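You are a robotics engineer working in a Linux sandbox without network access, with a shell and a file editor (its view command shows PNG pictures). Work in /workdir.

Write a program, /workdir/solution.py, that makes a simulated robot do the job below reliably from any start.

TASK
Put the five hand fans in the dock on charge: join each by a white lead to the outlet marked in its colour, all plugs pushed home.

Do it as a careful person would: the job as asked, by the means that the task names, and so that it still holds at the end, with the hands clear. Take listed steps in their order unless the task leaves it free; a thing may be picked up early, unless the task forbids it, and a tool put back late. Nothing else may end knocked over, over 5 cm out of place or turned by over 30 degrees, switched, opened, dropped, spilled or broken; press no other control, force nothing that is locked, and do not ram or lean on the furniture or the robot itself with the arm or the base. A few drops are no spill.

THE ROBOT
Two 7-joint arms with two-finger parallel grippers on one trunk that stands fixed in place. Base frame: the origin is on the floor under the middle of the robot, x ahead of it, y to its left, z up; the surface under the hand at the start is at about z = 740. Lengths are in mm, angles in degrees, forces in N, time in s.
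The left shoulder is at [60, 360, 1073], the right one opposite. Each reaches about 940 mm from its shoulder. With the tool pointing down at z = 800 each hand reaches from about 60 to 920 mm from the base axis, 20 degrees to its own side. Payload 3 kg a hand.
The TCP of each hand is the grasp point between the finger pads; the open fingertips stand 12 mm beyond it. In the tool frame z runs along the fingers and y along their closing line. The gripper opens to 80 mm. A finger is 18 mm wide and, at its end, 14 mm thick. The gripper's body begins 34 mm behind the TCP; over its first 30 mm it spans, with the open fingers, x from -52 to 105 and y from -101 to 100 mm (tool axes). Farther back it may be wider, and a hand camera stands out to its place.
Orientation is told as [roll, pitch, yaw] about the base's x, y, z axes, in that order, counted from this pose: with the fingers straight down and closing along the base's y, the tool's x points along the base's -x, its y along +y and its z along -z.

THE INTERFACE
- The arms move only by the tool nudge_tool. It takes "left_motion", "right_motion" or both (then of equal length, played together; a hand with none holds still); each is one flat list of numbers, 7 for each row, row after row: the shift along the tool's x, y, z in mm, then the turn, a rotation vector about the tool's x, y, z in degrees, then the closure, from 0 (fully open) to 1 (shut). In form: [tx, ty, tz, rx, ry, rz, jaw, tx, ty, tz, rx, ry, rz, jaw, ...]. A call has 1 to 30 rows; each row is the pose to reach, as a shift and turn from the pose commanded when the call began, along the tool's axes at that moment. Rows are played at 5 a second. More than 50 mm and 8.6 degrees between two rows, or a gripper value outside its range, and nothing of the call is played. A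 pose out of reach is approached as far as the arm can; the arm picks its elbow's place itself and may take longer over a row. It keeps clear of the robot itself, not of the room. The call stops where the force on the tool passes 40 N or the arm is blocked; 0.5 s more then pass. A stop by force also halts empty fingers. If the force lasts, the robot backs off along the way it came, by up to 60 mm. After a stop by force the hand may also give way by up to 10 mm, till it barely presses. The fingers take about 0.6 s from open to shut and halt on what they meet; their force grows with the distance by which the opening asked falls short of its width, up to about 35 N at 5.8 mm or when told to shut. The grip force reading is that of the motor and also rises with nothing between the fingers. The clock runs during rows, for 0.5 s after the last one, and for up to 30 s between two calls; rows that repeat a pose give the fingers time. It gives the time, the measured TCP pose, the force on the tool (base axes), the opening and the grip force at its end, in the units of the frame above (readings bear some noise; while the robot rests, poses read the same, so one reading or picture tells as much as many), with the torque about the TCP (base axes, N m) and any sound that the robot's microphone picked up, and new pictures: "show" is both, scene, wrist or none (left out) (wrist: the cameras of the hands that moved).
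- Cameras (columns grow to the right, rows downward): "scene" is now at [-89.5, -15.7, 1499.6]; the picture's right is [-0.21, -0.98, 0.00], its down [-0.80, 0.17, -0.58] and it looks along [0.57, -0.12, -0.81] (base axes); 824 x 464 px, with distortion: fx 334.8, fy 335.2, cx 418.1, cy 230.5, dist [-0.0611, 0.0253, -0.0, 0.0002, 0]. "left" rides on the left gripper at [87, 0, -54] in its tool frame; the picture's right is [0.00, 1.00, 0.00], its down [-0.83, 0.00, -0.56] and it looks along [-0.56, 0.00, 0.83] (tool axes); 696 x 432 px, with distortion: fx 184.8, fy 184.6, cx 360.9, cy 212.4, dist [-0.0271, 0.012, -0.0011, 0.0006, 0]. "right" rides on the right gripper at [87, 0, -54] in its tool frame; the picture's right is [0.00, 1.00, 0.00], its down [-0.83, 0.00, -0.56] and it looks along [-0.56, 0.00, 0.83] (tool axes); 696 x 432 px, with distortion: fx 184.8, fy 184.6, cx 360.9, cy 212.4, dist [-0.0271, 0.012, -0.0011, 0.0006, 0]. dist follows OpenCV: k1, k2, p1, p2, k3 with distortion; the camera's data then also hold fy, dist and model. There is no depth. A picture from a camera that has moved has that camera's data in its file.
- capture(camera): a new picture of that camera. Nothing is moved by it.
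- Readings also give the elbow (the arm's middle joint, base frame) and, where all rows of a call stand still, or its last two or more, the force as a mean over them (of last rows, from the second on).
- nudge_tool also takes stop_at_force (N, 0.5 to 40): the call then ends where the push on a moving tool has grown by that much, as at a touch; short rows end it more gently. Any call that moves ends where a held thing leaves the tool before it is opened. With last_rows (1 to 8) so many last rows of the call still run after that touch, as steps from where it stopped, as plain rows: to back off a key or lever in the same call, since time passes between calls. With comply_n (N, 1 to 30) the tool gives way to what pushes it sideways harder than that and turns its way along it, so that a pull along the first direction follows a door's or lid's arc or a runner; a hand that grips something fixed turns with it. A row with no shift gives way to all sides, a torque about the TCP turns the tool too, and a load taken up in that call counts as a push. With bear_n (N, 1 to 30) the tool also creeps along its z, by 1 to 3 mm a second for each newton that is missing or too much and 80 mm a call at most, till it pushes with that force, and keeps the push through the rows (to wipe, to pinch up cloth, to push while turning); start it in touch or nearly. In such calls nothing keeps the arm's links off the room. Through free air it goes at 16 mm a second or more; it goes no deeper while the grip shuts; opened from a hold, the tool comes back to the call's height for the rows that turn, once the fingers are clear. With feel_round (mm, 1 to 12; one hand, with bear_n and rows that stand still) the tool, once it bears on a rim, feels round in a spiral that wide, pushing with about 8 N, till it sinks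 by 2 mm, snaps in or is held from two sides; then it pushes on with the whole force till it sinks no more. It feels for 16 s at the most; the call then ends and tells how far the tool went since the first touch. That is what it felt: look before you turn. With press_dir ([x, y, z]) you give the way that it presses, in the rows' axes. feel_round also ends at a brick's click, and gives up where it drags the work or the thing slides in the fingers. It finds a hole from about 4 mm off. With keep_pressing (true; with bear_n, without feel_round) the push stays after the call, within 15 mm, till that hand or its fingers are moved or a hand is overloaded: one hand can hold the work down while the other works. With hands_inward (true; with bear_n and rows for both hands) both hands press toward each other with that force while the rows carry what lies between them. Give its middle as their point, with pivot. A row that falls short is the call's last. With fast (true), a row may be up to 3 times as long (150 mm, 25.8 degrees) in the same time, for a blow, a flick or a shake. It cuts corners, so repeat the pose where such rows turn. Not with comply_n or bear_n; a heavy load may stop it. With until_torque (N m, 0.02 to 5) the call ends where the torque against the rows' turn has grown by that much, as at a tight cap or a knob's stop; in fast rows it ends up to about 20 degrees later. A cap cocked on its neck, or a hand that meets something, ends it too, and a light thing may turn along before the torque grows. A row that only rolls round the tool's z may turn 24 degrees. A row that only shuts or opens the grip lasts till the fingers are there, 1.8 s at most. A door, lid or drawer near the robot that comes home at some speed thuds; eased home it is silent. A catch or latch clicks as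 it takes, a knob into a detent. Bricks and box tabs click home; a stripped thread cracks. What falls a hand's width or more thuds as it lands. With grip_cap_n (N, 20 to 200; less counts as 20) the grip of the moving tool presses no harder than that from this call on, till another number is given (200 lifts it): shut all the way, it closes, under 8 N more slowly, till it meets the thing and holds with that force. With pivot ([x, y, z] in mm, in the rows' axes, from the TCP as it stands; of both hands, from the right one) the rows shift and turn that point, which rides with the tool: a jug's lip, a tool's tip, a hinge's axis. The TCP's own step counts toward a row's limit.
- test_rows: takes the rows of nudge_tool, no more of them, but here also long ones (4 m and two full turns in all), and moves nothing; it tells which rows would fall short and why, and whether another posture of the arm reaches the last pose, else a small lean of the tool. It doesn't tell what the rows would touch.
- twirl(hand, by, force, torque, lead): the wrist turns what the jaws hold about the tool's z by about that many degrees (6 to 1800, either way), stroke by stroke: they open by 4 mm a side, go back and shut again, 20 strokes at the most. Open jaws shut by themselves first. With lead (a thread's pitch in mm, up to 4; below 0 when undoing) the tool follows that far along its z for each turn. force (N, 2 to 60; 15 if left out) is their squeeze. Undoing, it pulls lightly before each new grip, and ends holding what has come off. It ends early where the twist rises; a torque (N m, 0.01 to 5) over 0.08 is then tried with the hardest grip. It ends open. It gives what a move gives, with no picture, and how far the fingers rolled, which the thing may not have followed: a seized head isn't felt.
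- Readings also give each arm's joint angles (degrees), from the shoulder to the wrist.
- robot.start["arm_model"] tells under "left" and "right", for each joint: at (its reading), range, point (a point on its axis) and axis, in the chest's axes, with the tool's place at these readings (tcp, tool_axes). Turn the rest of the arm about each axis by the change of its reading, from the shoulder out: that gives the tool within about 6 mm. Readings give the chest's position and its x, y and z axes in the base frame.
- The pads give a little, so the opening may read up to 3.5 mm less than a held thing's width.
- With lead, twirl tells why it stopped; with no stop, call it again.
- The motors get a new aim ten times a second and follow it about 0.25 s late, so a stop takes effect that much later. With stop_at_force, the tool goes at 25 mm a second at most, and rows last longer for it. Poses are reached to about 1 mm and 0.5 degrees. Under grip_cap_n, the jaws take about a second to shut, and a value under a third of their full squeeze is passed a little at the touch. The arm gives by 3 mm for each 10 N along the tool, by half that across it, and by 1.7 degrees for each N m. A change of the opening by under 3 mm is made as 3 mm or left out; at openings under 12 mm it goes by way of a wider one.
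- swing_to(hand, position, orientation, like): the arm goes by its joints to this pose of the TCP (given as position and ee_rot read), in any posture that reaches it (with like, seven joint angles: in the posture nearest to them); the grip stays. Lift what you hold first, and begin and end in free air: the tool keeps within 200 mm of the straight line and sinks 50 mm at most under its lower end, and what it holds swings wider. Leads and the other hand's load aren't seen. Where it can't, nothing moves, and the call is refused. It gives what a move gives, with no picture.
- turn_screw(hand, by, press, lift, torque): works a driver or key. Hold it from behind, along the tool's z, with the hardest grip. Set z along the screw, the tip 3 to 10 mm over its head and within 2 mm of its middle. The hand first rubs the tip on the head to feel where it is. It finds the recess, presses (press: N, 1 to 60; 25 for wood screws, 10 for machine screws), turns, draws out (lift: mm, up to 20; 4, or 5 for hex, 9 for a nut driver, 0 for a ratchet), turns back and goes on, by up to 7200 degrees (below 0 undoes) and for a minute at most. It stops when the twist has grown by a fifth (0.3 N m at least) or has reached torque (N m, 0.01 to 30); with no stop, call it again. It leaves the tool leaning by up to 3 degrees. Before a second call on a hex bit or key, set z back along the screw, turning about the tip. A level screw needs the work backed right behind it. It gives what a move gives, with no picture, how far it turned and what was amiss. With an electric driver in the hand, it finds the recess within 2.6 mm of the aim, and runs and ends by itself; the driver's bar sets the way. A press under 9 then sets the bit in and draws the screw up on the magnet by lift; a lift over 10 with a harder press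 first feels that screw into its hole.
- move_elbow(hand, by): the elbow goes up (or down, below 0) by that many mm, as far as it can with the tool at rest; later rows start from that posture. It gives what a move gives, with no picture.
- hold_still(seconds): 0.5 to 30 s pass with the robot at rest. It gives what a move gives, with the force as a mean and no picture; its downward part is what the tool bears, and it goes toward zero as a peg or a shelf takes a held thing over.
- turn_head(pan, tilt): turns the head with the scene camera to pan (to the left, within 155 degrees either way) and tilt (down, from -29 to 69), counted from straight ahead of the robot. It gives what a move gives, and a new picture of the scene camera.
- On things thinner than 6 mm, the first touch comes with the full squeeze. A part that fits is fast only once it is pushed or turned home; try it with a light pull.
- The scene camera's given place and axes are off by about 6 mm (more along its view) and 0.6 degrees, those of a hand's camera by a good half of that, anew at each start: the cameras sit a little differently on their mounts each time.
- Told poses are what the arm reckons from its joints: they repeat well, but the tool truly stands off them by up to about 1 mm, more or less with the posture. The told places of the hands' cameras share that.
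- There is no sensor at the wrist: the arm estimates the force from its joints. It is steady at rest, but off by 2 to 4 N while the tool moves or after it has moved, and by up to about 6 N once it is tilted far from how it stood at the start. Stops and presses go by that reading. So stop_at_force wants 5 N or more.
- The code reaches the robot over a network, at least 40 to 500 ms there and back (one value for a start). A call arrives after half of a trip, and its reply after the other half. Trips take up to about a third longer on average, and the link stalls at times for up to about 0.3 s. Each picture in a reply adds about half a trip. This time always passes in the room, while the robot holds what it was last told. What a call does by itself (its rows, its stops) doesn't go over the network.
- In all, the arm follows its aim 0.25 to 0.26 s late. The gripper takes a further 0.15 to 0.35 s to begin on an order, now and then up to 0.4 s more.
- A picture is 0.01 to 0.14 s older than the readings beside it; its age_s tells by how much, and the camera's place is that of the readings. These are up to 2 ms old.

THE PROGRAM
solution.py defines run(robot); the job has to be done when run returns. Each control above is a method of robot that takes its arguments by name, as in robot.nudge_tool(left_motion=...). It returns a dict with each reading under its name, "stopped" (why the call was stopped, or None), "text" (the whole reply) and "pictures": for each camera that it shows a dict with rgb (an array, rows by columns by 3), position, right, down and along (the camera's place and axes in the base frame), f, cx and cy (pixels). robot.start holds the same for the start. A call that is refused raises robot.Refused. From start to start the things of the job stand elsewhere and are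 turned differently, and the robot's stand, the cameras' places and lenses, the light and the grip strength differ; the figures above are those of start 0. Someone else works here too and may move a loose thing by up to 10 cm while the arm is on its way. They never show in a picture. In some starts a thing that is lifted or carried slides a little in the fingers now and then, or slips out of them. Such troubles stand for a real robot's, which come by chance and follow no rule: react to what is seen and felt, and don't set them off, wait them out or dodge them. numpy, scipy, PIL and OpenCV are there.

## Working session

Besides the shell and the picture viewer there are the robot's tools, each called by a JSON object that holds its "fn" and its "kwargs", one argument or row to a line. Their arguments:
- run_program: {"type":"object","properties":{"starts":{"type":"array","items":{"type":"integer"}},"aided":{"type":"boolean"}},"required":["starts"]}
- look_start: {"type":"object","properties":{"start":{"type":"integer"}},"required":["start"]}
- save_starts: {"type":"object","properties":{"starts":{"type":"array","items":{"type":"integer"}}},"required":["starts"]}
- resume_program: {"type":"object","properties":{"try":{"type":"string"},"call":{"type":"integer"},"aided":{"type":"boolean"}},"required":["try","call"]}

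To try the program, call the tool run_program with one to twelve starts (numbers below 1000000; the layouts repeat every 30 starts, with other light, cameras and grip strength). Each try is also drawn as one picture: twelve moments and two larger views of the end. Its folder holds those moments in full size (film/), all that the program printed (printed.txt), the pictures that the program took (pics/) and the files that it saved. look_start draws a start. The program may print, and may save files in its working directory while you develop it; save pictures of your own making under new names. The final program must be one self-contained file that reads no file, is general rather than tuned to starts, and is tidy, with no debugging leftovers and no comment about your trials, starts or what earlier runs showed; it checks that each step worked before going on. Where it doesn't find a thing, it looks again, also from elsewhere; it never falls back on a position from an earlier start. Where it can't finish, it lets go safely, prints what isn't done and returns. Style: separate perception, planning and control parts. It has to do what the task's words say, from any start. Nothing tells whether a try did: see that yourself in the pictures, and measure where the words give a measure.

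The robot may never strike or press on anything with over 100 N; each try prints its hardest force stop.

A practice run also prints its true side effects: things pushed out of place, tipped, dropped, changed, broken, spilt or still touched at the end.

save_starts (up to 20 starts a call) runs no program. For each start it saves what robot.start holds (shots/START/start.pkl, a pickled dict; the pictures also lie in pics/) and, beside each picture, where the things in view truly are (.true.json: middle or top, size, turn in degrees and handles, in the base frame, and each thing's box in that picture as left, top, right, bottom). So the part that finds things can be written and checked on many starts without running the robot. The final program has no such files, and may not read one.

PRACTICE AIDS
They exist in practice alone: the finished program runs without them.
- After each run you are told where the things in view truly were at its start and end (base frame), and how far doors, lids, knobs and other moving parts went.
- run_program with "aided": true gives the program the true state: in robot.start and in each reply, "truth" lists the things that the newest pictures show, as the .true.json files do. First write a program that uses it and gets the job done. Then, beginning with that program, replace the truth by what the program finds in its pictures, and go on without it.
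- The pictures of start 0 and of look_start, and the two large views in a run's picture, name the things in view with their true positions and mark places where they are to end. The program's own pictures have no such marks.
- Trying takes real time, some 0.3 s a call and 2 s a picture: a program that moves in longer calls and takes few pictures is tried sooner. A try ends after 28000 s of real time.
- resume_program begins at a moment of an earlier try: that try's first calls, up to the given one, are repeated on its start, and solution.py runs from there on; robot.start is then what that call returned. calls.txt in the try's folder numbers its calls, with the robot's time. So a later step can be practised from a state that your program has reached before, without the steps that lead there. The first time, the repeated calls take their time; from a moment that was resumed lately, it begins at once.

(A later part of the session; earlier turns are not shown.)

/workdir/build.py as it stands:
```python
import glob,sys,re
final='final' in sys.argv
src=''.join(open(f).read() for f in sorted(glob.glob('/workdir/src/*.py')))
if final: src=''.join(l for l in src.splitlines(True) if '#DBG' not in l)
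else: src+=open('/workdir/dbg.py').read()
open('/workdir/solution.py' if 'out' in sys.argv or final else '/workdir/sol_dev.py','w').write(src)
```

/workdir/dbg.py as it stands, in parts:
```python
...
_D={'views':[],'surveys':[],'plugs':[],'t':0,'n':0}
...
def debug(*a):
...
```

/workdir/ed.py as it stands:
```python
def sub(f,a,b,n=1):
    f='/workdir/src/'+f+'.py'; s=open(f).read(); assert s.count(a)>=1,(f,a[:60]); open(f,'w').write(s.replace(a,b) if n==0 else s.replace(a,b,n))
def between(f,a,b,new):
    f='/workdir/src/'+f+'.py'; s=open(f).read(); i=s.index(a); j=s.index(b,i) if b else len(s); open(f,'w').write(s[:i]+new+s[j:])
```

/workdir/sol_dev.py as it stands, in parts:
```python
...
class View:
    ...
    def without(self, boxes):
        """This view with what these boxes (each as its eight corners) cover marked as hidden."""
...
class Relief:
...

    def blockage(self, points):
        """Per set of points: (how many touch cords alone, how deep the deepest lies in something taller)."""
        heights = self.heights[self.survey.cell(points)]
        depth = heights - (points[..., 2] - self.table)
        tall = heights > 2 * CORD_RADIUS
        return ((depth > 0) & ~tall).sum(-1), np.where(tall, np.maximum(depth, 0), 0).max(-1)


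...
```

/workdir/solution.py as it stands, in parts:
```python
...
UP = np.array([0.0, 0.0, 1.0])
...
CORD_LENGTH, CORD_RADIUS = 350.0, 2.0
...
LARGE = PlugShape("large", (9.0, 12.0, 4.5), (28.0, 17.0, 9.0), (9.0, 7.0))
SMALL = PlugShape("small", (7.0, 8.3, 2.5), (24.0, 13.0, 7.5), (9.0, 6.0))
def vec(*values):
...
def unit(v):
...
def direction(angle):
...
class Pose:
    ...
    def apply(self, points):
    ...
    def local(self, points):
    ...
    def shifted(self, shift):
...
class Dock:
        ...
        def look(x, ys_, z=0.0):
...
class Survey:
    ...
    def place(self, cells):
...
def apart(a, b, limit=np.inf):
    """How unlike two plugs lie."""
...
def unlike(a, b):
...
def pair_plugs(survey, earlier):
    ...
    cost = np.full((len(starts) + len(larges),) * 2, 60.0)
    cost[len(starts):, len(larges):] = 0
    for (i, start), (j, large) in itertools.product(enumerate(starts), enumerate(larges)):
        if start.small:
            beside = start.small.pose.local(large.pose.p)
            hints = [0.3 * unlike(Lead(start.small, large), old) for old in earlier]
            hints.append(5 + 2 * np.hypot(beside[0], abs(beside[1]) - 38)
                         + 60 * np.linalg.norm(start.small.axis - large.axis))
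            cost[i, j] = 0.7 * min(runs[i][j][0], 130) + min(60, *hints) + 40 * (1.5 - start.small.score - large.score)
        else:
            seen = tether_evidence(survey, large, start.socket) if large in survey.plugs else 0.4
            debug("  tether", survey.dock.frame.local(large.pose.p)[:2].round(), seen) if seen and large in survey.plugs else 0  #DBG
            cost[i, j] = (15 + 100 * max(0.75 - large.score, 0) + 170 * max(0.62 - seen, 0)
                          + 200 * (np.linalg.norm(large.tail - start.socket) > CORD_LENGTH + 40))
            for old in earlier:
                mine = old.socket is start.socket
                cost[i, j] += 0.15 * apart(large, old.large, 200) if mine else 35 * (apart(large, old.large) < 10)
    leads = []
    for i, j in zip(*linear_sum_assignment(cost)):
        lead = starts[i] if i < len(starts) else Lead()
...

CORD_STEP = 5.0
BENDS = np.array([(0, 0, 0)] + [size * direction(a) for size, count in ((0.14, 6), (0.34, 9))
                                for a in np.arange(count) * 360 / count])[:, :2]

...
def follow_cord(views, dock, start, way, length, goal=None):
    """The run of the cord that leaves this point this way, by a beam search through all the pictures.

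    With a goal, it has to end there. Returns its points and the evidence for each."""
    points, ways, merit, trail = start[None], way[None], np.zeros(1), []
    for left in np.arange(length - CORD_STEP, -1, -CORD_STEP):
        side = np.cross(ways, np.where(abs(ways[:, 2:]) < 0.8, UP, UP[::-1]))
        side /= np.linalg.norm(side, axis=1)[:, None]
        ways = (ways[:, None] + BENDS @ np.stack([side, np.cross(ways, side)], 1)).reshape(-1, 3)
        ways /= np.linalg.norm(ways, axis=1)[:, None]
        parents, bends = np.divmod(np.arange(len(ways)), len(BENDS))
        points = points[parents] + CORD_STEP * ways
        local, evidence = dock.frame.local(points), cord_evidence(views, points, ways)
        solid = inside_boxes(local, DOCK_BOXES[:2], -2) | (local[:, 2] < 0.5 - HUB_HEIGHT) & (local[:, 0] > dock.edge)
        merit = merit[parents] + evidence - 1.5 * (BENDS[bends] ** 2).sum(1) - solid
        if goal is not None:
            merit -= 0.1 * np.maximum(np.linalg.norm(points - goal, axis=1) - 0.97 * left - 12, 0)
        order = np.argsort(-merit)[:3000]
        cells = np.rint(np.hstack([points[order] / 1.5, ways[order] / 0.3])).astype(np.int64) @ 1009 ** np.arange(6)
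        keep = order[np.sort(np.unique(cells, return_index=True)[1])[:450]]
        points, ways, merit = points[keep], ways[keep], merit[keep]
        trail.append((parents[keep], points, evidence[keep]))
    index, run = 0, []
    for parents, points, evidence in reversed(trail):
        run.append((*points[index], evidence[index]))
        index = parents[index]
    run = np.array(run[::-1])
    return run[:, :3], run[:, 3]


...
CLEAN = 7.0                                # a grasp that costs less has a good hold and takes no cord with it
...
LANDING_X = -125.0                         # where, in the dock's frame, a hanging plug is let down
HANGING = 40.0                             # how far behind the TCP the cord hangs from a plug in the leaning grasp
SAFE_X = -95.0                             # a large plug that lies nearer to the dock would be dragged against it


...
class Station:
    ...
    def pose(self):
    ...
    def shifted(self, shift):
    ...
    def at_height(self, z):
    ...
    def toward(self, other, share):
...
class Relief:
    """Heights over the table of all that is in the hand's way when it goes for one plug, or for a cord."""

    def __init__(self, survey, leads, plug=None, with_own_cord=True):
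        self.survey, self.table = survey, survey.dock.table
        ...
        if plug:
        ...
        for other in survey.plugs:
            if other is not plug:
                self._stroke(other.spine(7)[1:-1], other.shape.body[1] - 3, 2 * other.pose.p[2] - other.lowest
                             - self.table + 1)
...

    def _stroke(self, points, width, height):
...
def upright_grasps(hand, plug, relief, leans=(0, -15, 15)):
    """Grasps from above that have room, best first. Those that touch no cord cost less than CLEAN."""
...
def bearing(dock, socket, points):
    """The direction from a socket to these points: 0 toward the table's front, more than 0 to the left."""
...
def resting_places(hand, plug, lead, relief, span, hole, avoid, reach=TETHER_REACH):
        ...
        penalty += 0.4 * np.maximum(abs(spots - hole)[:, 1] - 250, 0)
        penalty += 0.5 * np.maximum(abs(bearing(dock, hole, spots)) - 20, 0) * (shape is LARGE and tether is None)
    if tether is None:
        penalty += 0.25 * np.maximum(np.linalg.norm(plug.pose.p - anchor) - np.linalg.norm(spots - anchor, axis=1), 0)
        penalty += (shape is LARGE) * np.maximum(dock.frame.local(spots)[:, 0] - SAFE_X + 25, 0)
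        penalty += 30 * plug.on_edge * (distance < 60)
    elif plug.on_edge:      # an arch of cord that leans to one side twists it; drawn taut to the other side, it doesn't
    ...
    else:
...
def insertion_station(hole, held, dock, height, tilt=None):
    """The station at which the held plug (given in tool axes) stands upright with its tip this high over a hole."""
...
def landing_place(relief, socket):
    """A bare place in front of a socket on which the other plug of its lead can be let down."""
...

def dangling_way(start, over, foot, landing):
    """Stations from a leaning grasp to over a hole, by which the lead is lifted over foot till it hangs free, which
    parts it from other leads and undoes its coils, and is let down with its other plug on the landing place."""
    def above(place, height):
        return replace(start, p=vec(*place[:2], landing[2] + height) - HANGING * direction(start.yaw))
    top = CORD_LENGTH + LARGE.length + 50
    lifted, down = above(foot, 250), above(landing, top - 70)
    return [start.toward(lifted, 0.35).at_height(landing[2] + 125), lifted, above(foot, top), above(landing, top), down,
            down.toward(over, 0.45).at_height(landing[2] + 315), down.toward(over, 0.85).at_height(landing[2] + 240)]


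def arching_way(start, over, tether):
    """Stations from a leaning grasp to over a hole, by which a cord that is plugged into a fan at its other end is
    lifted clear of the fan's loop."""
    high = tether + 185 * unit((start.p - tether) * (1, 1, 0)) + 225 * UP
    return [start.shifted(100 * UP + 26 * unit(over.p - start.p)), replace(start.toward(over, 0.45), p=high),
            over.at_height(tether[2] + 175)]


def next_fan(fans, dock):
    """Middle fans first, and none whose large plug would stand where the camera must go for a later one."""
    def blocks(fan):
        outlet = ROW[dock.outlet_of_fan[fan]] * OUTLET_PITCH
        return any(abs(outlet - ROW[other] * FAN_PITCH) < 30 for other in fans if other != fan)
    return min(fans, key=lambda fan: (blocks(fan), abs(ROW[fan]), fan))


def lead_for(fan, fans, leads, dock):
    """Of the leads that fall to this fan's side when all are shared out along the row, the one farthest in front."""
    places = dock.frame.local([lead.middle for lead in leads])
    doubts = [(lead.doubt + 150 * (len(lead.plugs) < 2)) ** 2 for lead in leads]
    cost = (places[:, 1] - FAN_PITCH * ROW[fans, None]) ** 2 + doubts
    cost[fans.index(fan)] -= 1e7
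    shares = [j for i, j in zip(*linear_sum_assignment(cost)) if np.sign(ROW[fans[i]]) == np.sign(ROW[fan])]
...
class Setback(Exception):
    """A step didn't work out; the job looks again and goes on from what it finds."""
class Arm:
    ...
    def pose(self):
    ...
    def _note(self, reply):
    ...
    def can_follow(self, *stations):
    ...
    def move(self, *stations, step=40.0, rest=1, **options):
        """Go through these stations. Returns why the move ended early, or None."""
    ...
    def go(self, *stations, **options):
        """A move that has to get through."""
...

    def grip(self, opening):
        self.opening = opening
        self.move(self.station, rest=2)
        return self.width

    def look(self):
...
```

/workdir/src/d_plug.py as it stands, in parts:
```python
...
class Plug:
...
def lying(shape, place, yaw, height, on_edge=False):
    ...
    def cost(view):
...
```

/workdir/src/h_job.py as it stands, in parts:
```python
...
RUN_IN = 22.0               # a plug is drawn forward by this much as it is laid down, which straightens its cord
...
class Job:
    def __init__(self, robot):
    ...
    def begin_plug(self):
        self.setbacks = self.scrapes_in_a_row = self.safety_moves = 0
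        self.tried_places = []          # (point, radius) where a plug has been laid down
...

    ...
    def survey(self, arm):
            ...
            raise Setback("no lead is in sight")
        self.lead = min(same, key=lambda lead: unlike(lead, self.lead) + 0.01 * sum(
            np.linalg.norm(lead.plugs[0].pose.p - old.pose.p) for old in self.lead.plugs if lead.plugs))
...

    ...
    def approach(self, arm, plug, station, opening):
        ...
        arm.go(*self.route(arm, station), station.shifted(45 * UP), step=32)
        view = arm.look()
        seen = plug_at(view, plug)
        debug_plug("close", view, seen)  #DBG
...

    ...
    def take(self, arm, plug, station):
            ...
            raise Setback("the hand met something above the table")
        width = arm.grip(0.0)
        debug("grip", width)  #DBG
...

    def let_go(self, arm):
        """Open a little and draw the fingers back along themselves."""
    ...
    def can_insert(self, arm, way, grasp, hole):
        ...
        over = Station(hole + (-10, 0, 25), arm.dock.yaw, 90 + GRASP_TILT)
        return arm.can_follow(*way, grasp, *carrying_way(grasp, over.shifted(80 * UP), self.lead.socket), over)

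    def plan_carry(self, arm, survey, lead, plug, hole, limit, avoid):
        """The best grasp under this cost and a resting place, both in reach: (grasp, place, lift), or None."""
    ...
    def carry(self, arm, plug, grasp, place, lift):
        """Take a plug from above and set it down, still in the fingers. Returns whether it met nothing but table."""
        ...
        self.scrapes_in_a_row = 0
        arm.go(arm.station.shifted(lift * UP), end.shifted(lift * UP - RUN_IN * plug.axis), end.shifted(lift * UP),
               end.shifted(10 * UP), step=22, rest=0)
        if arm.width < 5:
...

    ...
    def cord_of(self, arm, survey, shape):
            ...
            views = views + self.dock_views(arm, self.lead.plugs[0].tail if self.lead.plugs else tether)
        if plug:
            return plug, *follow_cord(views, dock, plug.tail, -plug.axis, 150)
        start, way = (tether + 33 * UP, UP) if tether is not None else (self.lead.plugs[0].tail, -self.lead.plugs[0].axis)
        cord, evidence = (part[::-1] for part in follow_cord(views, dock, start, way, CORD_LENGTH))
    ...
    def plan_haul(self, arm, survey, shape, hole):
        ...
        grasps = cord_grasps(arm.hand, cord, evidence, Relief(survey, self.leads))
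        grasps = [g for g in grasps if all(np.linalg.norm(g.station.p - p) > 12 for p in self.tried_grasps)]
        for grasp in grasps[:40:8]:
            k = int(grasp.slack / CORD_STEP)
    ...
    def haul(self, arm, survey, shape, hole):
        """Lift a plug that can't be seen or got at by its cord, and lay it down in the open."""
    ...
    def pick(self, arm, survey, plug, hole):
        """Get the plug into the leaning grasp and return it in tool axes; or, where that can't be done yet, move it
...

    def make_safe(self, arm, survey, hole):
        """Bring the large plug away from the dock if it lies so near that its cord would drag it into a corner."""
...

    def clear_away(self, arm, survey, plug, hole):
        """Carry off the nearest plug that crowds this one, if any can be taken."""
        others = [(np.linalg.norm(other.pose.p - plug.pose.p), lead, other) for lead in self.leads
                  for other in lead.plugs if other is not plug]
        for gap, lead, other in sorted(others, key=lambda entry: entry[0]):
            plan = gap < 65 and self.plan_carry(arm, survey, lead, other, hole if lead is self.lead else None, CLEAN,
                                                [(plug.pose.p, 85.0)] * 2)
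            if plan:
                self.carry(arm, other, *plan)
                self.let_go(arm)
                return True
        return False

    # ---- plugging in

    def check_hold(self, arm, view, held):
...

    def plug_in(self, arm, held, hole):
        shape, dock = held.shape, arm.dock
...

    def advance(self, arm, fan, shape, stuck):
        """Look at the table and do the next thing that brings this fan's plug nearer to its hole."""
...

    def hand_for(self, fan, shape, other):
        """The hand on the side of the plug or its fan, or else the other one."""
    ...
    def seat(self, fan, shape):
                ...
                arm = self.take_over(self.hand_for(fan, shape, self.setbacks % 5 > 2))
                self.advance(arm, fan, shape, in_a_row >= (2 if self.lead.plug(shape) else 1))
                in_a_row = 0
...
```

```bash
cd /workdir; cp -r src src_036; cat > e1.py <<'EOF'
from ed import *
# control
sub('g_ctl','''    def grip(self, opening):
        self.opening = opening
        self.move(self.station, rest=2)
        return self.width
''','''    def open(self, opening):
        self.opening = opening
        self.move(self.station, rest=2)

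    def shut(self, gently=False):
        """Shut the fingers. Returns the width of what they hold."""
        self.opening = 0.0
        self.move(self.station, rest=6 if gently else 2, grip_cap_n=20 if gently else 200)
        return self.width

    def ease_wrist(self, *stations):
        """Lower the elbow, which takes bend out of the wrist, till these stations are in reach."""
        for _ in range(3):
            debug("joints", self.reply[self.hand + "_joint angles"], self.reply[self.hand + "_elbow"])  #DBG
            if self.can_follow(*stations):
                return
            debug("ease", self.reply[self.hand + "_joint angles"], self.reply[self.hand + "_elbow"])  #DBG
            with contextlib.suppress(self.robot.Refused):
                self._note(self.robot.move_elbow(hand=self.hand, by=-50))
''')
s=open('src/h_job.py').read()
s=s.replace('arm.grip(0.0)','arm.shut()').replace('arm.grip(','arm.open(')
open('src/h_job.py','w').write(s)
sub('h_job','''        width = arm.shut()
        debug("grip", width)  #DBG
        if not 1.0 < width < 7.5:''','''        width = arm.shut(gently=True)
        debug("grip", width)  #DBG
        if not 1.0 < width < 7.5:''')
# ways
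between('f_plan','def dangling_way','def next_fan','''def dangling_way(start, over, foot, landing):
    """Stations from a leaning grasp to over a hole, by which the lead is lifted over foot till it hangs free, which
    parts it from other leads and undoes its coils, and is let down with its other plug on the landing place."""
    def above(place, height):
        return replace(start, p=vec(*place[:2], landing[2] + height) - HANGING * direction(start.yaw))
    top = CORD_LENGTH + LARGE.length + 50
    lifted, down = above(foot, 250), above(landing, top - 70)
    return [start.toward(lifted, 0.35).at_height(landing[2] + 125), lifted, above(foot, top), *[above(landing, top)] * 6,
            down, down.toward(over, 0.45).at_height(landing[2] + 315), down.toward(over, 0.85).at_height(landing[2] + 240)]


def arching_way(start, over, tether):
    """Stations from a leaning grasp to over a hole, by which a cord that is plugged into a fan at its other end is
    lifted clear of the fan's loop."""
    high = tether + 185 * unit((start.p - tether) * (1, 1, 0)) + 225 * UP
    return low_way(start, over) + [replace(start.toward(over, 0.45), p=high), over.at_height(tether[2] + 175)]


def low_way(start, over):
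    return [start.shifted(100 * UP + 26 * unit(over.p - start.p))]


def transfer_ways(start, over, lead, dock, landing):
    """The ways by which a plug of this lead can go from a leaning grasp to over its hole, best first."""
    if lead.socket is not None:
        return [arching_way(start, over, lead.socket), low_way(start, over)]
    x, y, z = dock.frame.local(lead.middle)
    foot = dock.frame.apply((np.clip(x, LANDING_X, -50), y, z))
    return [dangling_way(start, over, landing + share * (foot - landing), landing) for share in (1, 0.5, 0)] + [
        low_way(start, over)]


''')
sub('f_plan','''SAFE_X = -95.0                             # a large plug that lies nearer to the dock would be dragged against it
''','')
sub('f_plan','''        penalty += (shape is LARGE) * np.maximum(dock.frame.local(spots)[:, 0] - SAFE_X + 25, 0)
''','')
sub('f_plan','''        penalty += 0.5 * np.maximum(abs(bearing(dock, hole, spots)) - 20, 0) * (shape is LARGE and tether is None)
''','')
sub('h_job','''*carrying_way(grasp, over.shifted(80 * UP), self.lead.socket), over)''','''*low_way(grasp, over), over.shifted(80 * UP), over)''')
between('h_job','    def make_safe','    def clear_away','')
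sub('h_job','self.setbacks = self.scrapes_in_a_row = self.safety_moves = 0','self.setbacks = self.scrapes_in_a_row = 0')
between('h_job','    def plug_in','        view = arm.look()\n        held, hole','''    def transfer(self, arm, survey, held, hole):
        """Bring the held plug upright over its hole."""
        start, over = arm.station, insertion_station(hole, held, arm.dock, 80)
        landing = landing_place(Relief(survey, self.leads, self.lead.large, with_own_cord=False), hole)
        ways = transfer_ways(start, over, self.lead, arm.dock, landing)
        way = next((way for way in ways if arm.can_follow(*way, over)), ways[-1])
        debug("transfer", [w is way for w in ways].index(True), len(ways), arm.dock.frame.local(landing))  #DBG
        if held.shape is SMALL and way is not ways[-1]:
            yaw = arm.dock.yaw
            self.lead.large = Plug(LARGE, lying(LARGE, landing + 23 * direction(yaw), yaw + 180, arm.dock.table), 0.5)
        arm.go(start.shifted(25 * UP + 6 * unit(over.p - start.p)), step=10, rest=0)
        for part in ([way[:3], way[3:9], way[9:10], way[10:11], way[11:]] if len(way) > 9 else []):  #DBG
            arm.go(*part, step=16, rest=0); debug_scene(self)  #DBG
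        way = [] if len(way) > 9 else way  #DBG
        arm.go(*way, over, step=16 if held.shape is SMALL else 28, rest=2)
        arm.ease_wrist(over.shifted(-110 * UP))

    def plug_in(self, arm, held, hole):
        shape, dock = held.shape, arm.dock
''')
between('h_job','    def advance','    def hand_for','''    def advance(self, arm, fan, shape, failures):
        """Look at the table and do the next thing that brings this fan's plug nearer to its hole."""
        survey, hole = self.survey(arm), self.hole(arm, shape, fan)
        plug = self.lead.plug(shape)
        if failures >= (3 if plug else 1) and self.haul(arm, survey, shape, hole):
            return
        if not plug:
            raise Setback(f"the {shape.name} plug isn't in sight")
        held = self.pick(arm, survey, plug, hole)
        if held:
            self.transfer(arm, survey, held, hole)
            self.plug_in(arm, held, hole)
            self.seated.add((shape, fan))

''')
sub('h_job','in_a_row >= (2 if self.lead.plug(shape) else 1))','in_a_row)')
sub('h_job','''key=lambda lead: unlike(lead, self.lead) + 0.01 * sum(''','''key=lambda lead: unlike(lead, self.lead) + 40 * (not lead.small) + 0.01 * sum(''')
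sub('e_table','''            cost[i, j] = 0.7 * min(runs[i][j][0], 130) + min(60, *hints) + 40 * (1.5 - start.small.score - large.score)
''','''            cost[i, j] = 0.7 * min(runs[i][j][0], 130) + min(60, *hints) + 40 * (1.5 - start.small.score - large.score)
            if min(start.small.score, large.score) > 0.6 and apart(start.small, large) < CORD_LENGTH:
                cost[i, j] = min(cost[i, j], 105 + 0.08 * cost[i, j])
''')
sub('e_trail','''        merit = merit[parents] + evidence - 1.5 * (BENDS[bends] ** 2).sum(1) - solid
''','''        merit = merit[parents] + evidence - 1.5 * (BENDS[bends] ** 2).sum(1) - solid - (local[:, 2] > HIGHEST_ARCH)
''')
sub('e_trail','CORD_STEP = 5.0\n','CORD_STEP = 5.0\nHIGHEST_ARCH = 125.0        # over the hub\n')
# relief without a plug
sub('f_plan','def __init__(self, survey, leads, plug=None, with_own_cord=True):','def __init__(self, survey, leads, plug=None, with_own_cord=True, gone=None):')
sub('f_plan','''        if plug:
            self._stroke([plug.tail - 6 * plug.axis, plug.pose.p + 17 * plug.axis], plug.shape.body[1] + 9, -np.inf)
''','''        for absent in filter(None, (plug, gone)):
            self._stroke([absent.tail - 6 * absent.axis, absent.pose.p + 17 * absent.axis], absent.shape.body[1] + 9,
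                         -np.inf)
''')
sub('f_plan','''            if other is not plug:
                self._stroke(other.spine''','''            if other not in (plug, gone):
                self._stroke(other.spine''')
between('h_job','    def clear_away','    # ---- plugging in','''    def clear_away(self, arm, survey, plug, hole):
        """Carry off a plug that keeps the fingers from this one, if there is one that can be taken."""
        for lead, other in [(lead, other) for lead in self.leads for other in lead.plugs if other is not plug]:
            if np.linalg.norm(other.pose.p - plug.pose.p) > 65:
                continue
            grasps = upright_grasps(arm.hand, plug, Relief(survey, self.leads, plug, gone=other))
            plan = any(grasp.cost < CLEAN + 4 for grasp in grasps) and self.plan_carry(
                arm, survey, lead, other, hole if lead is self.lead else None, CLEAN, [(plug.pose.p, 85.0)] * 2)
            if plan:
                self.carry(arm, other, *plan)
                self.let_go(arm)
                return True
        return False

''')
sub('h_job','''        arm.go(arm.station.shifted(lift * UP), end.shifted(lift * UP - RUN_IN * plug.axis), end.shifted(lift * UP),
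               end.shifted(10 * UP), step=22, rest=0)''','''        extra = np.clip(0.5 * np.linalg.norm(end.p - arm.station.p) - lift, 0, 50)      # lifts the cord over things, too
        arm.go(arm.station.shifted((lift + extra) * UP), end.shifted((lift + extra) * UP - (RUN_IN + 0.4 * extra) * plug.axis),
               end.shifted(lift * UP), end.shifted(10 * UP), step=22, rest=0)''')
sub('h_job','''        grasps = [g for g in grasps if all(np.linalg.norm(g.station.p - p) > 12 for p in self.tried_grasps)]''','''        grasps = [g for g in grasps if all(np.linalg.norm(g.station.p - p) > 12 for p in self.tried_grasps)
                  and g.slack <= 60 + 10 * self.setbacks]''')
EOF
python3 e1.py; grep -n "class Plug" -B2 -A32 src/d_plug.py | head -70; cat >> dbg.py <<'EOF'
def debug_scene(J):
    r=J.robot.capture(camera='scene'); T=[x for x in r.get('truth') or [] if x['name']=='large plug']
    _D.setdefault('scenes',[]).append((_D['t'],cv2.imencode('.jpg',r['pictures']['scene']['rgb'])[1]))
    if T and J.lead.large:
        x=min(T,key=lambda x:np.linalg.norm((x['centre']-J.working.pose.p)[:2])-.5*x['centre'][2]); debug('scene',len(_D['scenes'])-1,J.working.dock.frame.local(J.working.pose.p).round(),J.working.dock.frame.local(x['centre']).round(),x['tilt'])
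EOF
python3 build.py out; python3 -c "import ast;ast.parse(open('solution.py').read())"
```

```text
6-
7-@dataclass(eq=False)
8:class Plug:
9-    shape: PlugShape
10-    pose: Pose
11-    score: float = 0.0
12-
13-    @property
14-    def axis(self):
15-        return self.pose.R[:, 0]
16-
17-    @property
18-    def roll(self):
19-        """0 when it lies flat, 90 when it stands on its edge."""
20-        return np.degrees(np.arctan2(abs(self.pose.R[2, 1]), abs(self.pose.R[2, 2])))
21-
22-    @property
23-    def on_edge(self):
24-        return self.roll > 50
25-
26-    @property
27-    def pitch(self):
28-        return np.degrees(np.arcsin(self.axis[2]))
29-
30-    @property
31-    def lowest(self):
32-        return self.pose.apply(np.vstack(self.shape.parts))[:, 2].min()
33-
34-    @property
35-    def tail(self):
36-        return self.pose.p - self.axis * self.shape.length / 2
37-
38-    def spine(self, n=9):
39-        return self.pose.p + np.outer(np.linspace(-0.5, 0.5, n) * self.shape.length, self.axis)
40-
```

```bash
cd /workdir; cat > e2.py <<'EOF'
from ed import *
sub('f_plan','with_own_cord=True, gone=None):','with_own_cord=True):')
sub('f_plan','''        for absent in filter(None, (plug, gone)):
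            self._stroke([absent.tail - 6 * absent.axis, absent.pose.p + 17 * absent.axis], absent.shape.body[1] + 9,
                         -np.inf)
''','''        self.without([plug] if plug else [])
''')
sub('f_plan','if other not in (plug, gone):','if other is not plug:')
sub('f_plan','''    def blockage(self''','''    def without(self, plugs, cord=None):
        """Count these plugs, and this cord, as taken away."""
        for plug in plugs:
            self._stroke([plug.tail - 6 * plug.axis, plug.pose.p + 17 * plug.axis], plug.shape.body[1] + 9, -np.inf)
        if cord is not None:
            self._stroke(cord, 11, -np.inf)
        return self

    def blockage(self''')
sub('h_job','Relief(survey, self.leads, plug, gone=other))','Relief(survey, self.leads, plug).without([other]))')
sub('h_job','Relief(survey, self.leads, self.lead.large, with_own_cord=False), hole)','Relief(survey, self.leads).without(self.lead.plugs, self.lead.cord), hole)')
EOF
python3 e2.py; python3 build.py out
```

```text
(no output)
```

{"fn": "run_program", "kwargs": {
  "starts": [0,13,15,8],
  "aided": true
}}

```text
start 0: the program ran to its end; ended at 2359 s after 1334 calls; force stops 4, the hardest at 40 N; side effects: charging lead5 a on the floor; charging lead5 b on the floor; picture: runs/037_start0/film.png
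truly, at the start (base frame, mm): white lead middle [469.0, 284.0, 742.0]; large plug middle [478.0, 170.0, 744.0], turned -171.0 degrees; small plug middle [513.0, 188.0, 744.0], turned -169.0 degrees; white lead middle [440.0, 307.0, 743.0]; large plug middle [400.0, 208.0, 744.0], turned 175.0 degrees; small plug middle [424.0, 196.0, 744.0], turned 162.0 degrees; white lead middle [362.0, -39.0, 742.0]; large plug middle [400.0, 65.0, 744.0], turned -30.0 degrees; small plug middle [433.0, 46.0, 744.0], turned -30.0 degrees; white lead middle [491.0, -382.0, 743.0]; large plug middle [516.0, -266.0, 744.0], turned -15.0 degrees; small plug middle [532.0, -293.0, 744.0], turned -8.0 degrees; white lead middle [433.0, -429.0, 745.0]; large plug middle [390.0, -329.0, 744.0], turned 22.0 degrees; small plug middle [328.0, -411.0, 730.0], turned 122.0 degrees; yellow hand fan middle [647.0, 160.0, 769.0], turned -90.0 degrees
truly, at the end (base frame, mm): white lead middle [613.0, -161.0, 825.0]; large plug middle [520.0, -105.0, 788.0], turned 90.0 degrees; small plug middle [636.0, -279.0, 794.0], turned 91.0 degrees; white lead middle [578.0, 88.0, 820.0]; large plug middle [520.0, -15.0, 788.0], turned -90.0 degrees; small plug middle [637.0, 160.0, 794.0], turned -88.0 degrees; white lead middle [605.0, -104.0, 798.0]; large plug middle [520.0, -60.0, 788.0], turned 91.0 degrees; small plug middle [637.0, -60.0, 794.0], turned 90.0 degrees; white lead middle [599.0, -195.0, 794.0]; large plug middle [519.0, -150.0, 788.0], turned 90.0 degrees; small plug middle [636.0, -171.0, 794.0], turned -90.0 degrees; white lead middle [244.0, -326.0, 5.0]; large plug middle [276.0, -457.0, 4.0], turned 36.0 degrees
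seated 8 setbacks 17

start 13: the program ran to its end; ended at 2240 s after 1090 calls; force stops 1, the hardest at 40 N; side effects: none; picture: runs/037_start13/film.png
truly, at the start (base frame, mm): white lead middle [532.0, 232.0, 742.0]; large plug middle [488.0, 133.0, 744.0], turned 160.0 degrees; small plug middle [523.0, 120.0, 744.0], turned 160.0 degrees; white lead middle [435.0, 177.0, 742.0]; large plug middle [390.0, 76.0, 744.0], turned 166.0 degrees; small plug middle [427.0, 67.0, 744.0], turned 166.0 degrees; white lead middle [459.0, -133.0, 742.0]; large plug middle [416.0, -33.0, 744.0], turned 20.0 degrees; small plug middle [452.0, -20.0, 744.0], turned 20.0 degrees; white lead middle [472.0, -380.0, 743.0]; large plug middle [480.0, -267.0, 744.0], turned -14.0 degrees; small plug middle [515.0, -280.0, 744.0], turned -12.0 degrees; white lead middle [454.0, -441.0, 743.0]; large plug middle [393.0, -348.0, 744.0], turned 24.0 degrees; small plug middle [427.0, -333.0, 744.0], turned 23.0 degrees; orange hand fan middle [647.0, -330.0, 769.0], turned -90.0 degrees
truly, at the end (base frame, mm): white lead middle [567.0, 57.0, 814.0]; large plug middle [520.0, -65.0, 788.0], turned 91.0 degrees; small plug middle [637.0, 110.0, 794.0], turned 91.0 degrees; white lead middle [593.0, 37.0, 796.0]; large plug middle [520.0, -20.0, 788.0], turned 90.0 degrees; small plug middle [638.0, -1.0, 794.0], turned 92.0 degrees; white lead middle [609.0, -76.0, 808.0]; large plug middle [521.0, -110.0, 789.0], turned -90.0 degrees; small plug middle [636.0, -110.0, 794.0], turned 90.0 degrees; white lead middle [595.0, -259.0, 803.0]; large plug middle [520.0, -155.0, 788.0], turned -90.0 degrees; small plug middle [636.0, -331.0, 794.0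], turned 88.0 degrees; white lead middle [593.0, -257.0, 798.0]; large plug middle [519.0, -200.0, 788.0], turned 90.0 degrees; small plug middle [637.0, -220.0, 794.0], turned 87.0 degrees; orange hand fan middle [646.0, -330.0, 769.0], turned -90.0 degrees
seated 10 setbacks 9

start 15: the program ran to its end; ended at 2630 s after 1430 calls; force stops 1, the hardest at 40 N; side effects: charging blue fan tipped; picture: runs/037_start15/film.png
truly, at the start (base frame, mm): white lead middle [486.0, 404.0, 744.0]; large plug middle [487.0, 293.0, 745.0], turned -170.0 degrees; small plug middle [524.0, 300.0, 744.0], turned -171.0 degrees; white lead middle [467.0, 347.0, 743.0]; large plug middle [391.0, 266.0, 744.0], turned 149.0 degrees; small plug middle [424.0, 246.0, 744.0], turned 147.0 degrees; white lead middle [458.0, -2.0, 750.0]; large plug middle [414.0, 30.0, 744.0], turned 29.0 degrees; small plug middle [448.0, 48.0, 744.0], turned 28.0 degrees; white lead middle [512.0, -218.0, 742.0]; large plug middle [490.0, -109.0, 744.0], turned 2.0 degrees; small plug middle [528.0, -108.0, 744.0], turned 2.0 degrees; white lead middle [407.0, -182.0, 742.0]; large plug middle [411.0, -71.0, 744.0], turned -12.0 degrees; small plug middle [448.0, -78.0, 744.0], turned -12.0 degrees; yellow hand fan middle [647.0, 310.0, 769.0], turned -90.0 degrees
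truly, at the end (base frame, mm): white lead middle [472.0, -66.0, 755.0]; large plug middle [505.0, -72.0, 748.0], turned 83.0 degrees; small plug middle [367.0, -98.0, 749.0], turned 103.0 degrees; white lead middle [515.0, 24.0, 780.0]; large plug middle [491.0, 37.0, 779.0], turned 167.0 degrees; small plug middle [604.0, 156.0, 785.0], turned 135.0 degrees; white lead middle [595.0, 64.0, 794.0]; large plug middle [473.0, 105.0, 755.0], turned 6.0 degrees; small plug middle [638.0, 90.0, 794.0], turned 89.0 degrees; white lead middle [606.0, 185.0, 810.0]; large plug middle [520.0, 135.0, 788.0], turned 90.0 degrees; small plug middle [636.0, 310.0, 794.0], turned 90.0 degrees; white lead middle [595.0, -57.0, 799.0]; large plug middle [520.0, 0.0, 788.0], turned 89.0 degrees; small plug middle [637.0, -20.0, 794.0], turned 89.0 degrees
seated 6 setbacks 33

start 8: the program ran to its end; ended at 581 s after 387 calls; force stops 0; side effects: none; picture: runs/037_start8/film.png
truly, at the start (base frame, mm): white lead middle [411.0, 353.0, 742.0]; large plug middle [384.0, 246.0, 744.0], turned 176.0 degrees; small plug middle [422.0, 243.0, 744.0], turned 176.0 degrees; white lead middle [330.0, 402.0, 742.0]; large plug middle [310.0, 294.0, 744.0], turned 180.0 degrees; small plug middle [348.0, 293.0, 744.0], turned 180.0 degrees; white lead middle [332.0, 69.0, 742.0]; large plug middle [302.0, 176.0, 744.0], turned 6.0 degrees; small plug middle [340.0, 180.0, 744.0], turned 6.0 degrees; white lead middle [399.0, -238.0, 743.0]; large plug middle [386.0, -132.0, 744.0], turned -4.0 degrees; small plug middle [424.0, -126.0, 744.0], turned -6.0 degrees; white lead middle [360.0, -320.0, 743.0]; large plug middle [315.0, -213.0, 744.0],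 turned 14.0 degrees; small plug middle [360.0, -214.0, 744.0], turned 16.0 degrees; orange hand fan middle [547.0, -180.0, 769.0], turned -90.0 degrees
truly, at the end (base frame, mm): white lead middle [411.0, 353.0, 742.0]; large plug middle [384.0, 246.0, 744.0], turned 176.0 degrees; small plug middle [422.0, 243.0, 744.0], turned 176.0 degrees; white lead middle [493.0, 187.0, 797.0]; large plug middle [420.0, 129.0, 788.0], turned 90.0 degrees; small plug middle [537.0, 150.0, 794.0], turned 90.0 degrees; white lead middle [503.0, -4.0, 800.0]; large plug middle [421.0, 40.0, 788.0], turned 89.0 degrees; small plug middle [536.0, 40.0, 794.0], turned 89.0 degrees; white lead middle [399.0, -238.0, 743.0]; large plug middle [386.0, -132.0, 744.0], turned -4.0 degrees; small plug middle [424.0, -126.0, 744.0], turned -6.0 degrees; white lead middle [360.0, -320.0, 743.0]; large plug middle [315.0, -213.0, 744.0], turned 14.0 degrees; small plug middle [360.0, -214.0, 744.0], turned 16.0 degrees; blue hand fan middle [547.0, 150.0, 769.0], turned -90.0 degrees
seated 4 setbacks 27
```

```bash
cd /workdir; python3 lg.py 037_start8 0 600 150 | grep -v -e ' push' -e ' after' -e ' close' -e ' grip' -e tether | head -90
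```

```text
28 dock left [3.8 0.6 -4.8 -0.2 -0.1 -0 ] [419.9 40.3 774.5] -0.2 [np.int64(1), np.int64(0), np.int64(2), np.int64(4), np.int64(3)]
65 dock right [1 2.2 -1.4 0.1 -0.2 0.1] [420 39.7 773.8] -0.13 [np.int64(1), np.int64(0), np.int64(2), np.int64(4), np.int64(3)]
78 survey 0 v5 11 plugs; s[382 -301 747.] h-78 r90 p-0 s0.66 FALSE
78 FAN 2 -168.0
105 survey 1 v18 11 plugs; s[381 -298 747.] h-79 r90 p-0 s0.66 FALSE
105 leads [2,200 -35,202 d6c] [-71,249 -109,249 d5c] [4,-166 -33,-172 d18c] [-59,-253 -104,-253 d20c] *[-79,138 -117,134 d21c] [-38,-337 - d60]
105 carry small 0.0 [340.8 178.6 753 ] [-84.6 0 0 ] [318.4 234.9 743.5] -75.0
131 caged 24 s[317 234 744.] h105 r0 p-0 s0.90 e[-0.4 -1 0.5] tilt90
134 transfer 0 4 [-125 -0 -34.]
143 scene 0 [-99 64 411.] [-70 -48 44.] 11
146 scene 1 [-136 38 412.] [-108 -13 34.] 3
147 scene 2 [-135 38 341.] [-116 -18 -12.] 18
150 scene 3 [-27 21 280.] [-96 -16 -16.] 54
153 scene 4 [69 6 205.] [-84 -14 -21.] 71
187 survey 2 v27 10 plugs; l[337 25 752.] h174 r87 p-17 s0.70 tilt68 / s[382 -302 747.] h-78 r90 p-0 s0.64 FALSE
187 leads [2,200 -35,202 d6c] [-71,249 -109,249 d5c] [4,-166 -33,-172 d15c] [-59,-253 -104,-253 d17c] [-37,-341 - d60] *[- -83,-14 d31]
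187 carry large 0.0 [336.7 25 758.9] [-6 0 0.] [278.2 130 744.3] -0.0
209 down 6.8 [0.8 1.2 1 ]
209 SETBACK the large plug stood on its edge.
227 survey 3 v33 11 plugs; s[381 -298 747.] h-78 r90 p-0 s0.73 FALSE / s[372 -251 747.] h-81 r90 p-0 s0.41 FALSE
227 leads [1,201 -35,203 d3c] [-71,250 -109,250 d3c] [-59,-254 -104,-253 d20c] [4,-167 -33,-172 d16c] [-38,-338 - d60] *[- -134,90 d19]
249 transfer 0 2 [-125 -0 -34.]
273 FAN 1 -168.0
293 survey 4 v41 10 plugs; s[381 -299 747.] h105 r90 p-0 s0.73 FALSE / s[371 -248 747.] h102 r90 p-0 s0.45 FALSE
293 leads *[-72,251 -110,252 d3c] [4,-165 -34,-172 d13c] [1,201 -36,203 d10c] [-60,-253 -105,-252 d12c] [-37,-339 - d60]
311 transfer 0 4 [-125 143 -34.]
319 scene 5 [-91 324 412.] [-78 437 52.] 11
324 scene 6 [-125 104 412.] [-119 211 50.] 9
326 scene 7 [-126 103 343.] [-122 185 -11.] 12
328 scene 8 [-21 106 281.] [1 -0 14.] 2
331 scene 9 [71 109 206.] [1 -0 14.] 2
334 ease [-83.7, -36.9, 110.3, 153.1, -18.9, -24.3, 61.7] [113.9, 139.9, 1308.1]
336 ease [-80.4, -50.3, 100.2, 148.4, -48.2, -30.5, 94.3] [98.0, 98.1, 1263.9]
337 ! left hand out of reach, approached as far as the arm can: row 1
337 ease [-80.2, -52.6, 99.2, 147.7, -50.8, -31.8, 98.0] [96.0, 90.8, 1254.9]
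338 ! left hand out of reach, approached as far as the arm can: row 1
367 survey 5 v49 9 plugs; s[380 -295 747.] h-79 r90 p-0 s0.76 FALSE / l[361 222 749.] h170 r90 p-0 s0.54 tilt90 / s[371 -249 747.] h102 r90 p-0 s0.45 FALS
367 leads [4,-166 -33,-172 d15c] [1,201 -36,204 d11c] [-60,-253 -105,-253 d13c] [-38,-335 - d60] *[- -59,181 d51]
367 carry large 0.75 [355.9 222.8 756.2] [-10.4 0 0 ] [278 70.8 745 ] 15.0
392 down 3.82 [-1.2 0.8 0.6]
392 SETBACK the large plug stood on its edge.
410 survey 6 v55 9 plugs; l[285 74 747.] h-151 r8 p-7 s0.85 tilt83 / s[379 -293 747.] h-80 r90 p-0 s0.76 FALSE / s[371 -248 747.] h104 r90 p-0 s0.47 FALSE
410 leads [3,-166 -33,-172 d14c] [1,201 -36,204 d8c] [-60,-253 -105,-252 d15c] [-39,-333 - d60] *[- -134,33 d17]
410 carry large 0.0 [285.5 74.2 753.7] [29.3 0 0 ] [278.1 100.8 745 ] 15.0
437 down 1.52 [-0.4 1.1 -1.2]
441 caged 61 l[283 103 745.] h-157 r0 p-0 s0.78 e[0.5 -0.2 -1 ] tilt90
446 transfer 0 2 [-125 117 -34.]
469 ! left hand out of reach, approached as far as the arm can: row 4 (row 4: the arm would meet the robot's body; short by 9.0 mm and 0.0 degrees)
469 FAN 3 -168.0
470 ! left hand out of reach, approached as far as the arm can: row 1 (row 1: the arm would meet the robot's body; short by 37.0 mm and 0.0 degrees)
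470 withdraw failed [353.8 130.4 873.5] [-63.9, 91.8, 81.1, 171.8, -139.7, 102.0, 103.0]
471 ! left hand out of reach, approached as far as the arm can: row 1 (row 1: the arm would meet the robot's body; short by 31.0 mm and 7.0 degrees)
471 withdraw failed [353.8 130.4 873.5] [-63.9, 91.8, 81.1, 171.8, -139.7, 102.0, 103.0]
472 ! left hand out of reach, approached as far as the arm can: row 1 (row 1: the arm would meet the robot's body; short by 36.0 mm and 3.0 degrees)
472 withdraw failed [353.8 130.4 873.5] [-63.9, 91.8, 81.1, 171.8, -139.7, 102.0, 103.0]
472 ! left hand out of reach, approached as far as the arm can: row 1 (row 1: the arm would meet the robot's body; short by 39.0 mm and 3.0 degrees)
472 withdraw failed [353.8 130.4 873.5] [-63.9, 91.8, 81.1, 171.8, -139.7, 102.0, 103.0]
472 SETBACK the left arm couldn't draw back.
475 ! left hand out of reach, approached as far as the arm can: row 1 (row 1: the arm would meet the robot's body; short by 9.0 mm and 0.0 degrees)
476 ! left hand out of reach, approached as far as the arm can: row 1 (row 1: the arm would meet the robot's body; short by 37.0 mm and 0.0 degrees)
476 withdraw failed [353.8 130.4 873.5] [-63.9, 91.8, 81.1, 171.8, -139.7, 102.0, 103.0]
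477 ! left hand out of reach, approached as far as the arm can: row 1 (row 1: the arm would meet the robot's body; short by 31.0 mm and 7.0 degrees)
477 withdraw failed [353.8 130.4 873.5] [-63.9, 91.8, 81.1, 171.8, -139.7, 102.0, 103.0]
478 ! left hand out of reach, approached as far as the arm can: row 1 (row 1: the arm would meet the robot's body; short by 36.0 mm and 3.0 degrees)
478 withdraw failed [353.8 130.4 873.5] [-63.9, 91.8, 81.1, 171.8, -139.7, 102.0, 103.0]
479 ! left hand out of reach, approached as far as the arm can: row 1 (row 1: the arm would meet the robot's body; short by 39.0 mm and 3.0 degrees)
479 withdraw failed [353.8 130.4 873.5] [-63.9, 91.8, 81.1, 171.8, -139.7, 102.0, 103.0]
479 SETBACK the left arm couldn't draw back.
481 ! left hand out of reach, approached as far as the arm can: row 1 (row 1: the arm would meet the robot's body; short by 9.0 mm and 0.0 degrees)
482 ! left hand out of reach, approached as far as the arm can: row 1 (row 1: the arm would meet the robot's body; short by 37.0 mm and 0.0 degrees)
482 withdraw failed [353.8 130.4 873.5] [-63.9, 91.8, 81.1, 171.8, -139.7, 102.0, 103.0]
483 ! left hand out of reach, approached as far as the arm can: row 1 (row 1: the arm would meet the robot's body; short by 31.0 mm and 7.0 degrees)
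483 withdraw failed [353.8 130.4 873.5] [-63.9, 91.8, 81.1, 171.8, -139.7, 102.0, 103.0]
484 ! left hand out of reach, approached as far as the arm can: row 1 (row 1: the arm would meet the robot's body; short by 36.0 mm and 3.0 degrees)
484 withdraw failed [353.8 130.4 873.5] [-63.9, 91.8, 81.1, 171.8, -139.7, 102.0, 103.0]
485 ! left hand out of reach, approached as far as the arm can: row 1 (row 1: the arm would meet the robot's body; short by 39.0 mm and 3.0 degrees)
485 withdraw failed [353.8 130.4 873.5] [-63.9, 91.8, 81.1, 171.8, -139.7, 102.0, 103.0]
485 SETBACK the left arm couldn't draw back.
487 ! left hand out of reach, approached as far as the arm can: row 1 (row 1: the arm would meet the robot's body; short by 9.0 mm and 0.0 degrees)
488 ! left hand out of reach, approached as far as the arm can: row 1 (row 1: the arm would meet the robot's body; short by 30.0 mm and 0.0 degrees)
488 withdraw failed [353.8 130.4 873.5] [-63.9, 91.8, 81.1, 171.8, -139.7, 102.0, 103.0]
489 ! left hand out of reach, approached as far as the arm can: row 1 (row 1: the arm would meet the robot's body; short by 20.0 mm and 7.0 degrees)
489 withdraw failed [353.8 130.4 873.5] [-63.9, 91.8, 81.1, 171.8, -139.7, 102.0, 103.0]
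490 ! left hand out of reach, approached as far as the arm can: row 1 (row 1: the arm would meet the robot's body; short by 30.0 mm and 5.0 degrees)
490 withdraw failed [353.8 130.4 873.5] [-63.9, 91.8, 81.1, 171.8, -139.7, 102.0, 103.0]
491 ! left hand out of reach, approached as far as the arm can: row 1 (row 1: the arm would meet the robot's body; short by 20.0 mm and 7.0 degrees)
491 withdraw failed [353.8 130.4 873.5] [-63.9, 91.8, 81.1, 171.8, -139.7, 102.0, 103.0]
491 SETBACK the left arm couldn't draw back.
493 ! left hand out of reach, approached as far as the arm can: row 1 (row 1: the arm would meet the robot's body; short by 9.0 mm and 0.0 degrees)
494 ! left hand out of reach, approached as far as the arm can: row 1 (row 1: the arm would meet the robot's body; short by 30.0 mm and 0.0 degrees)
```

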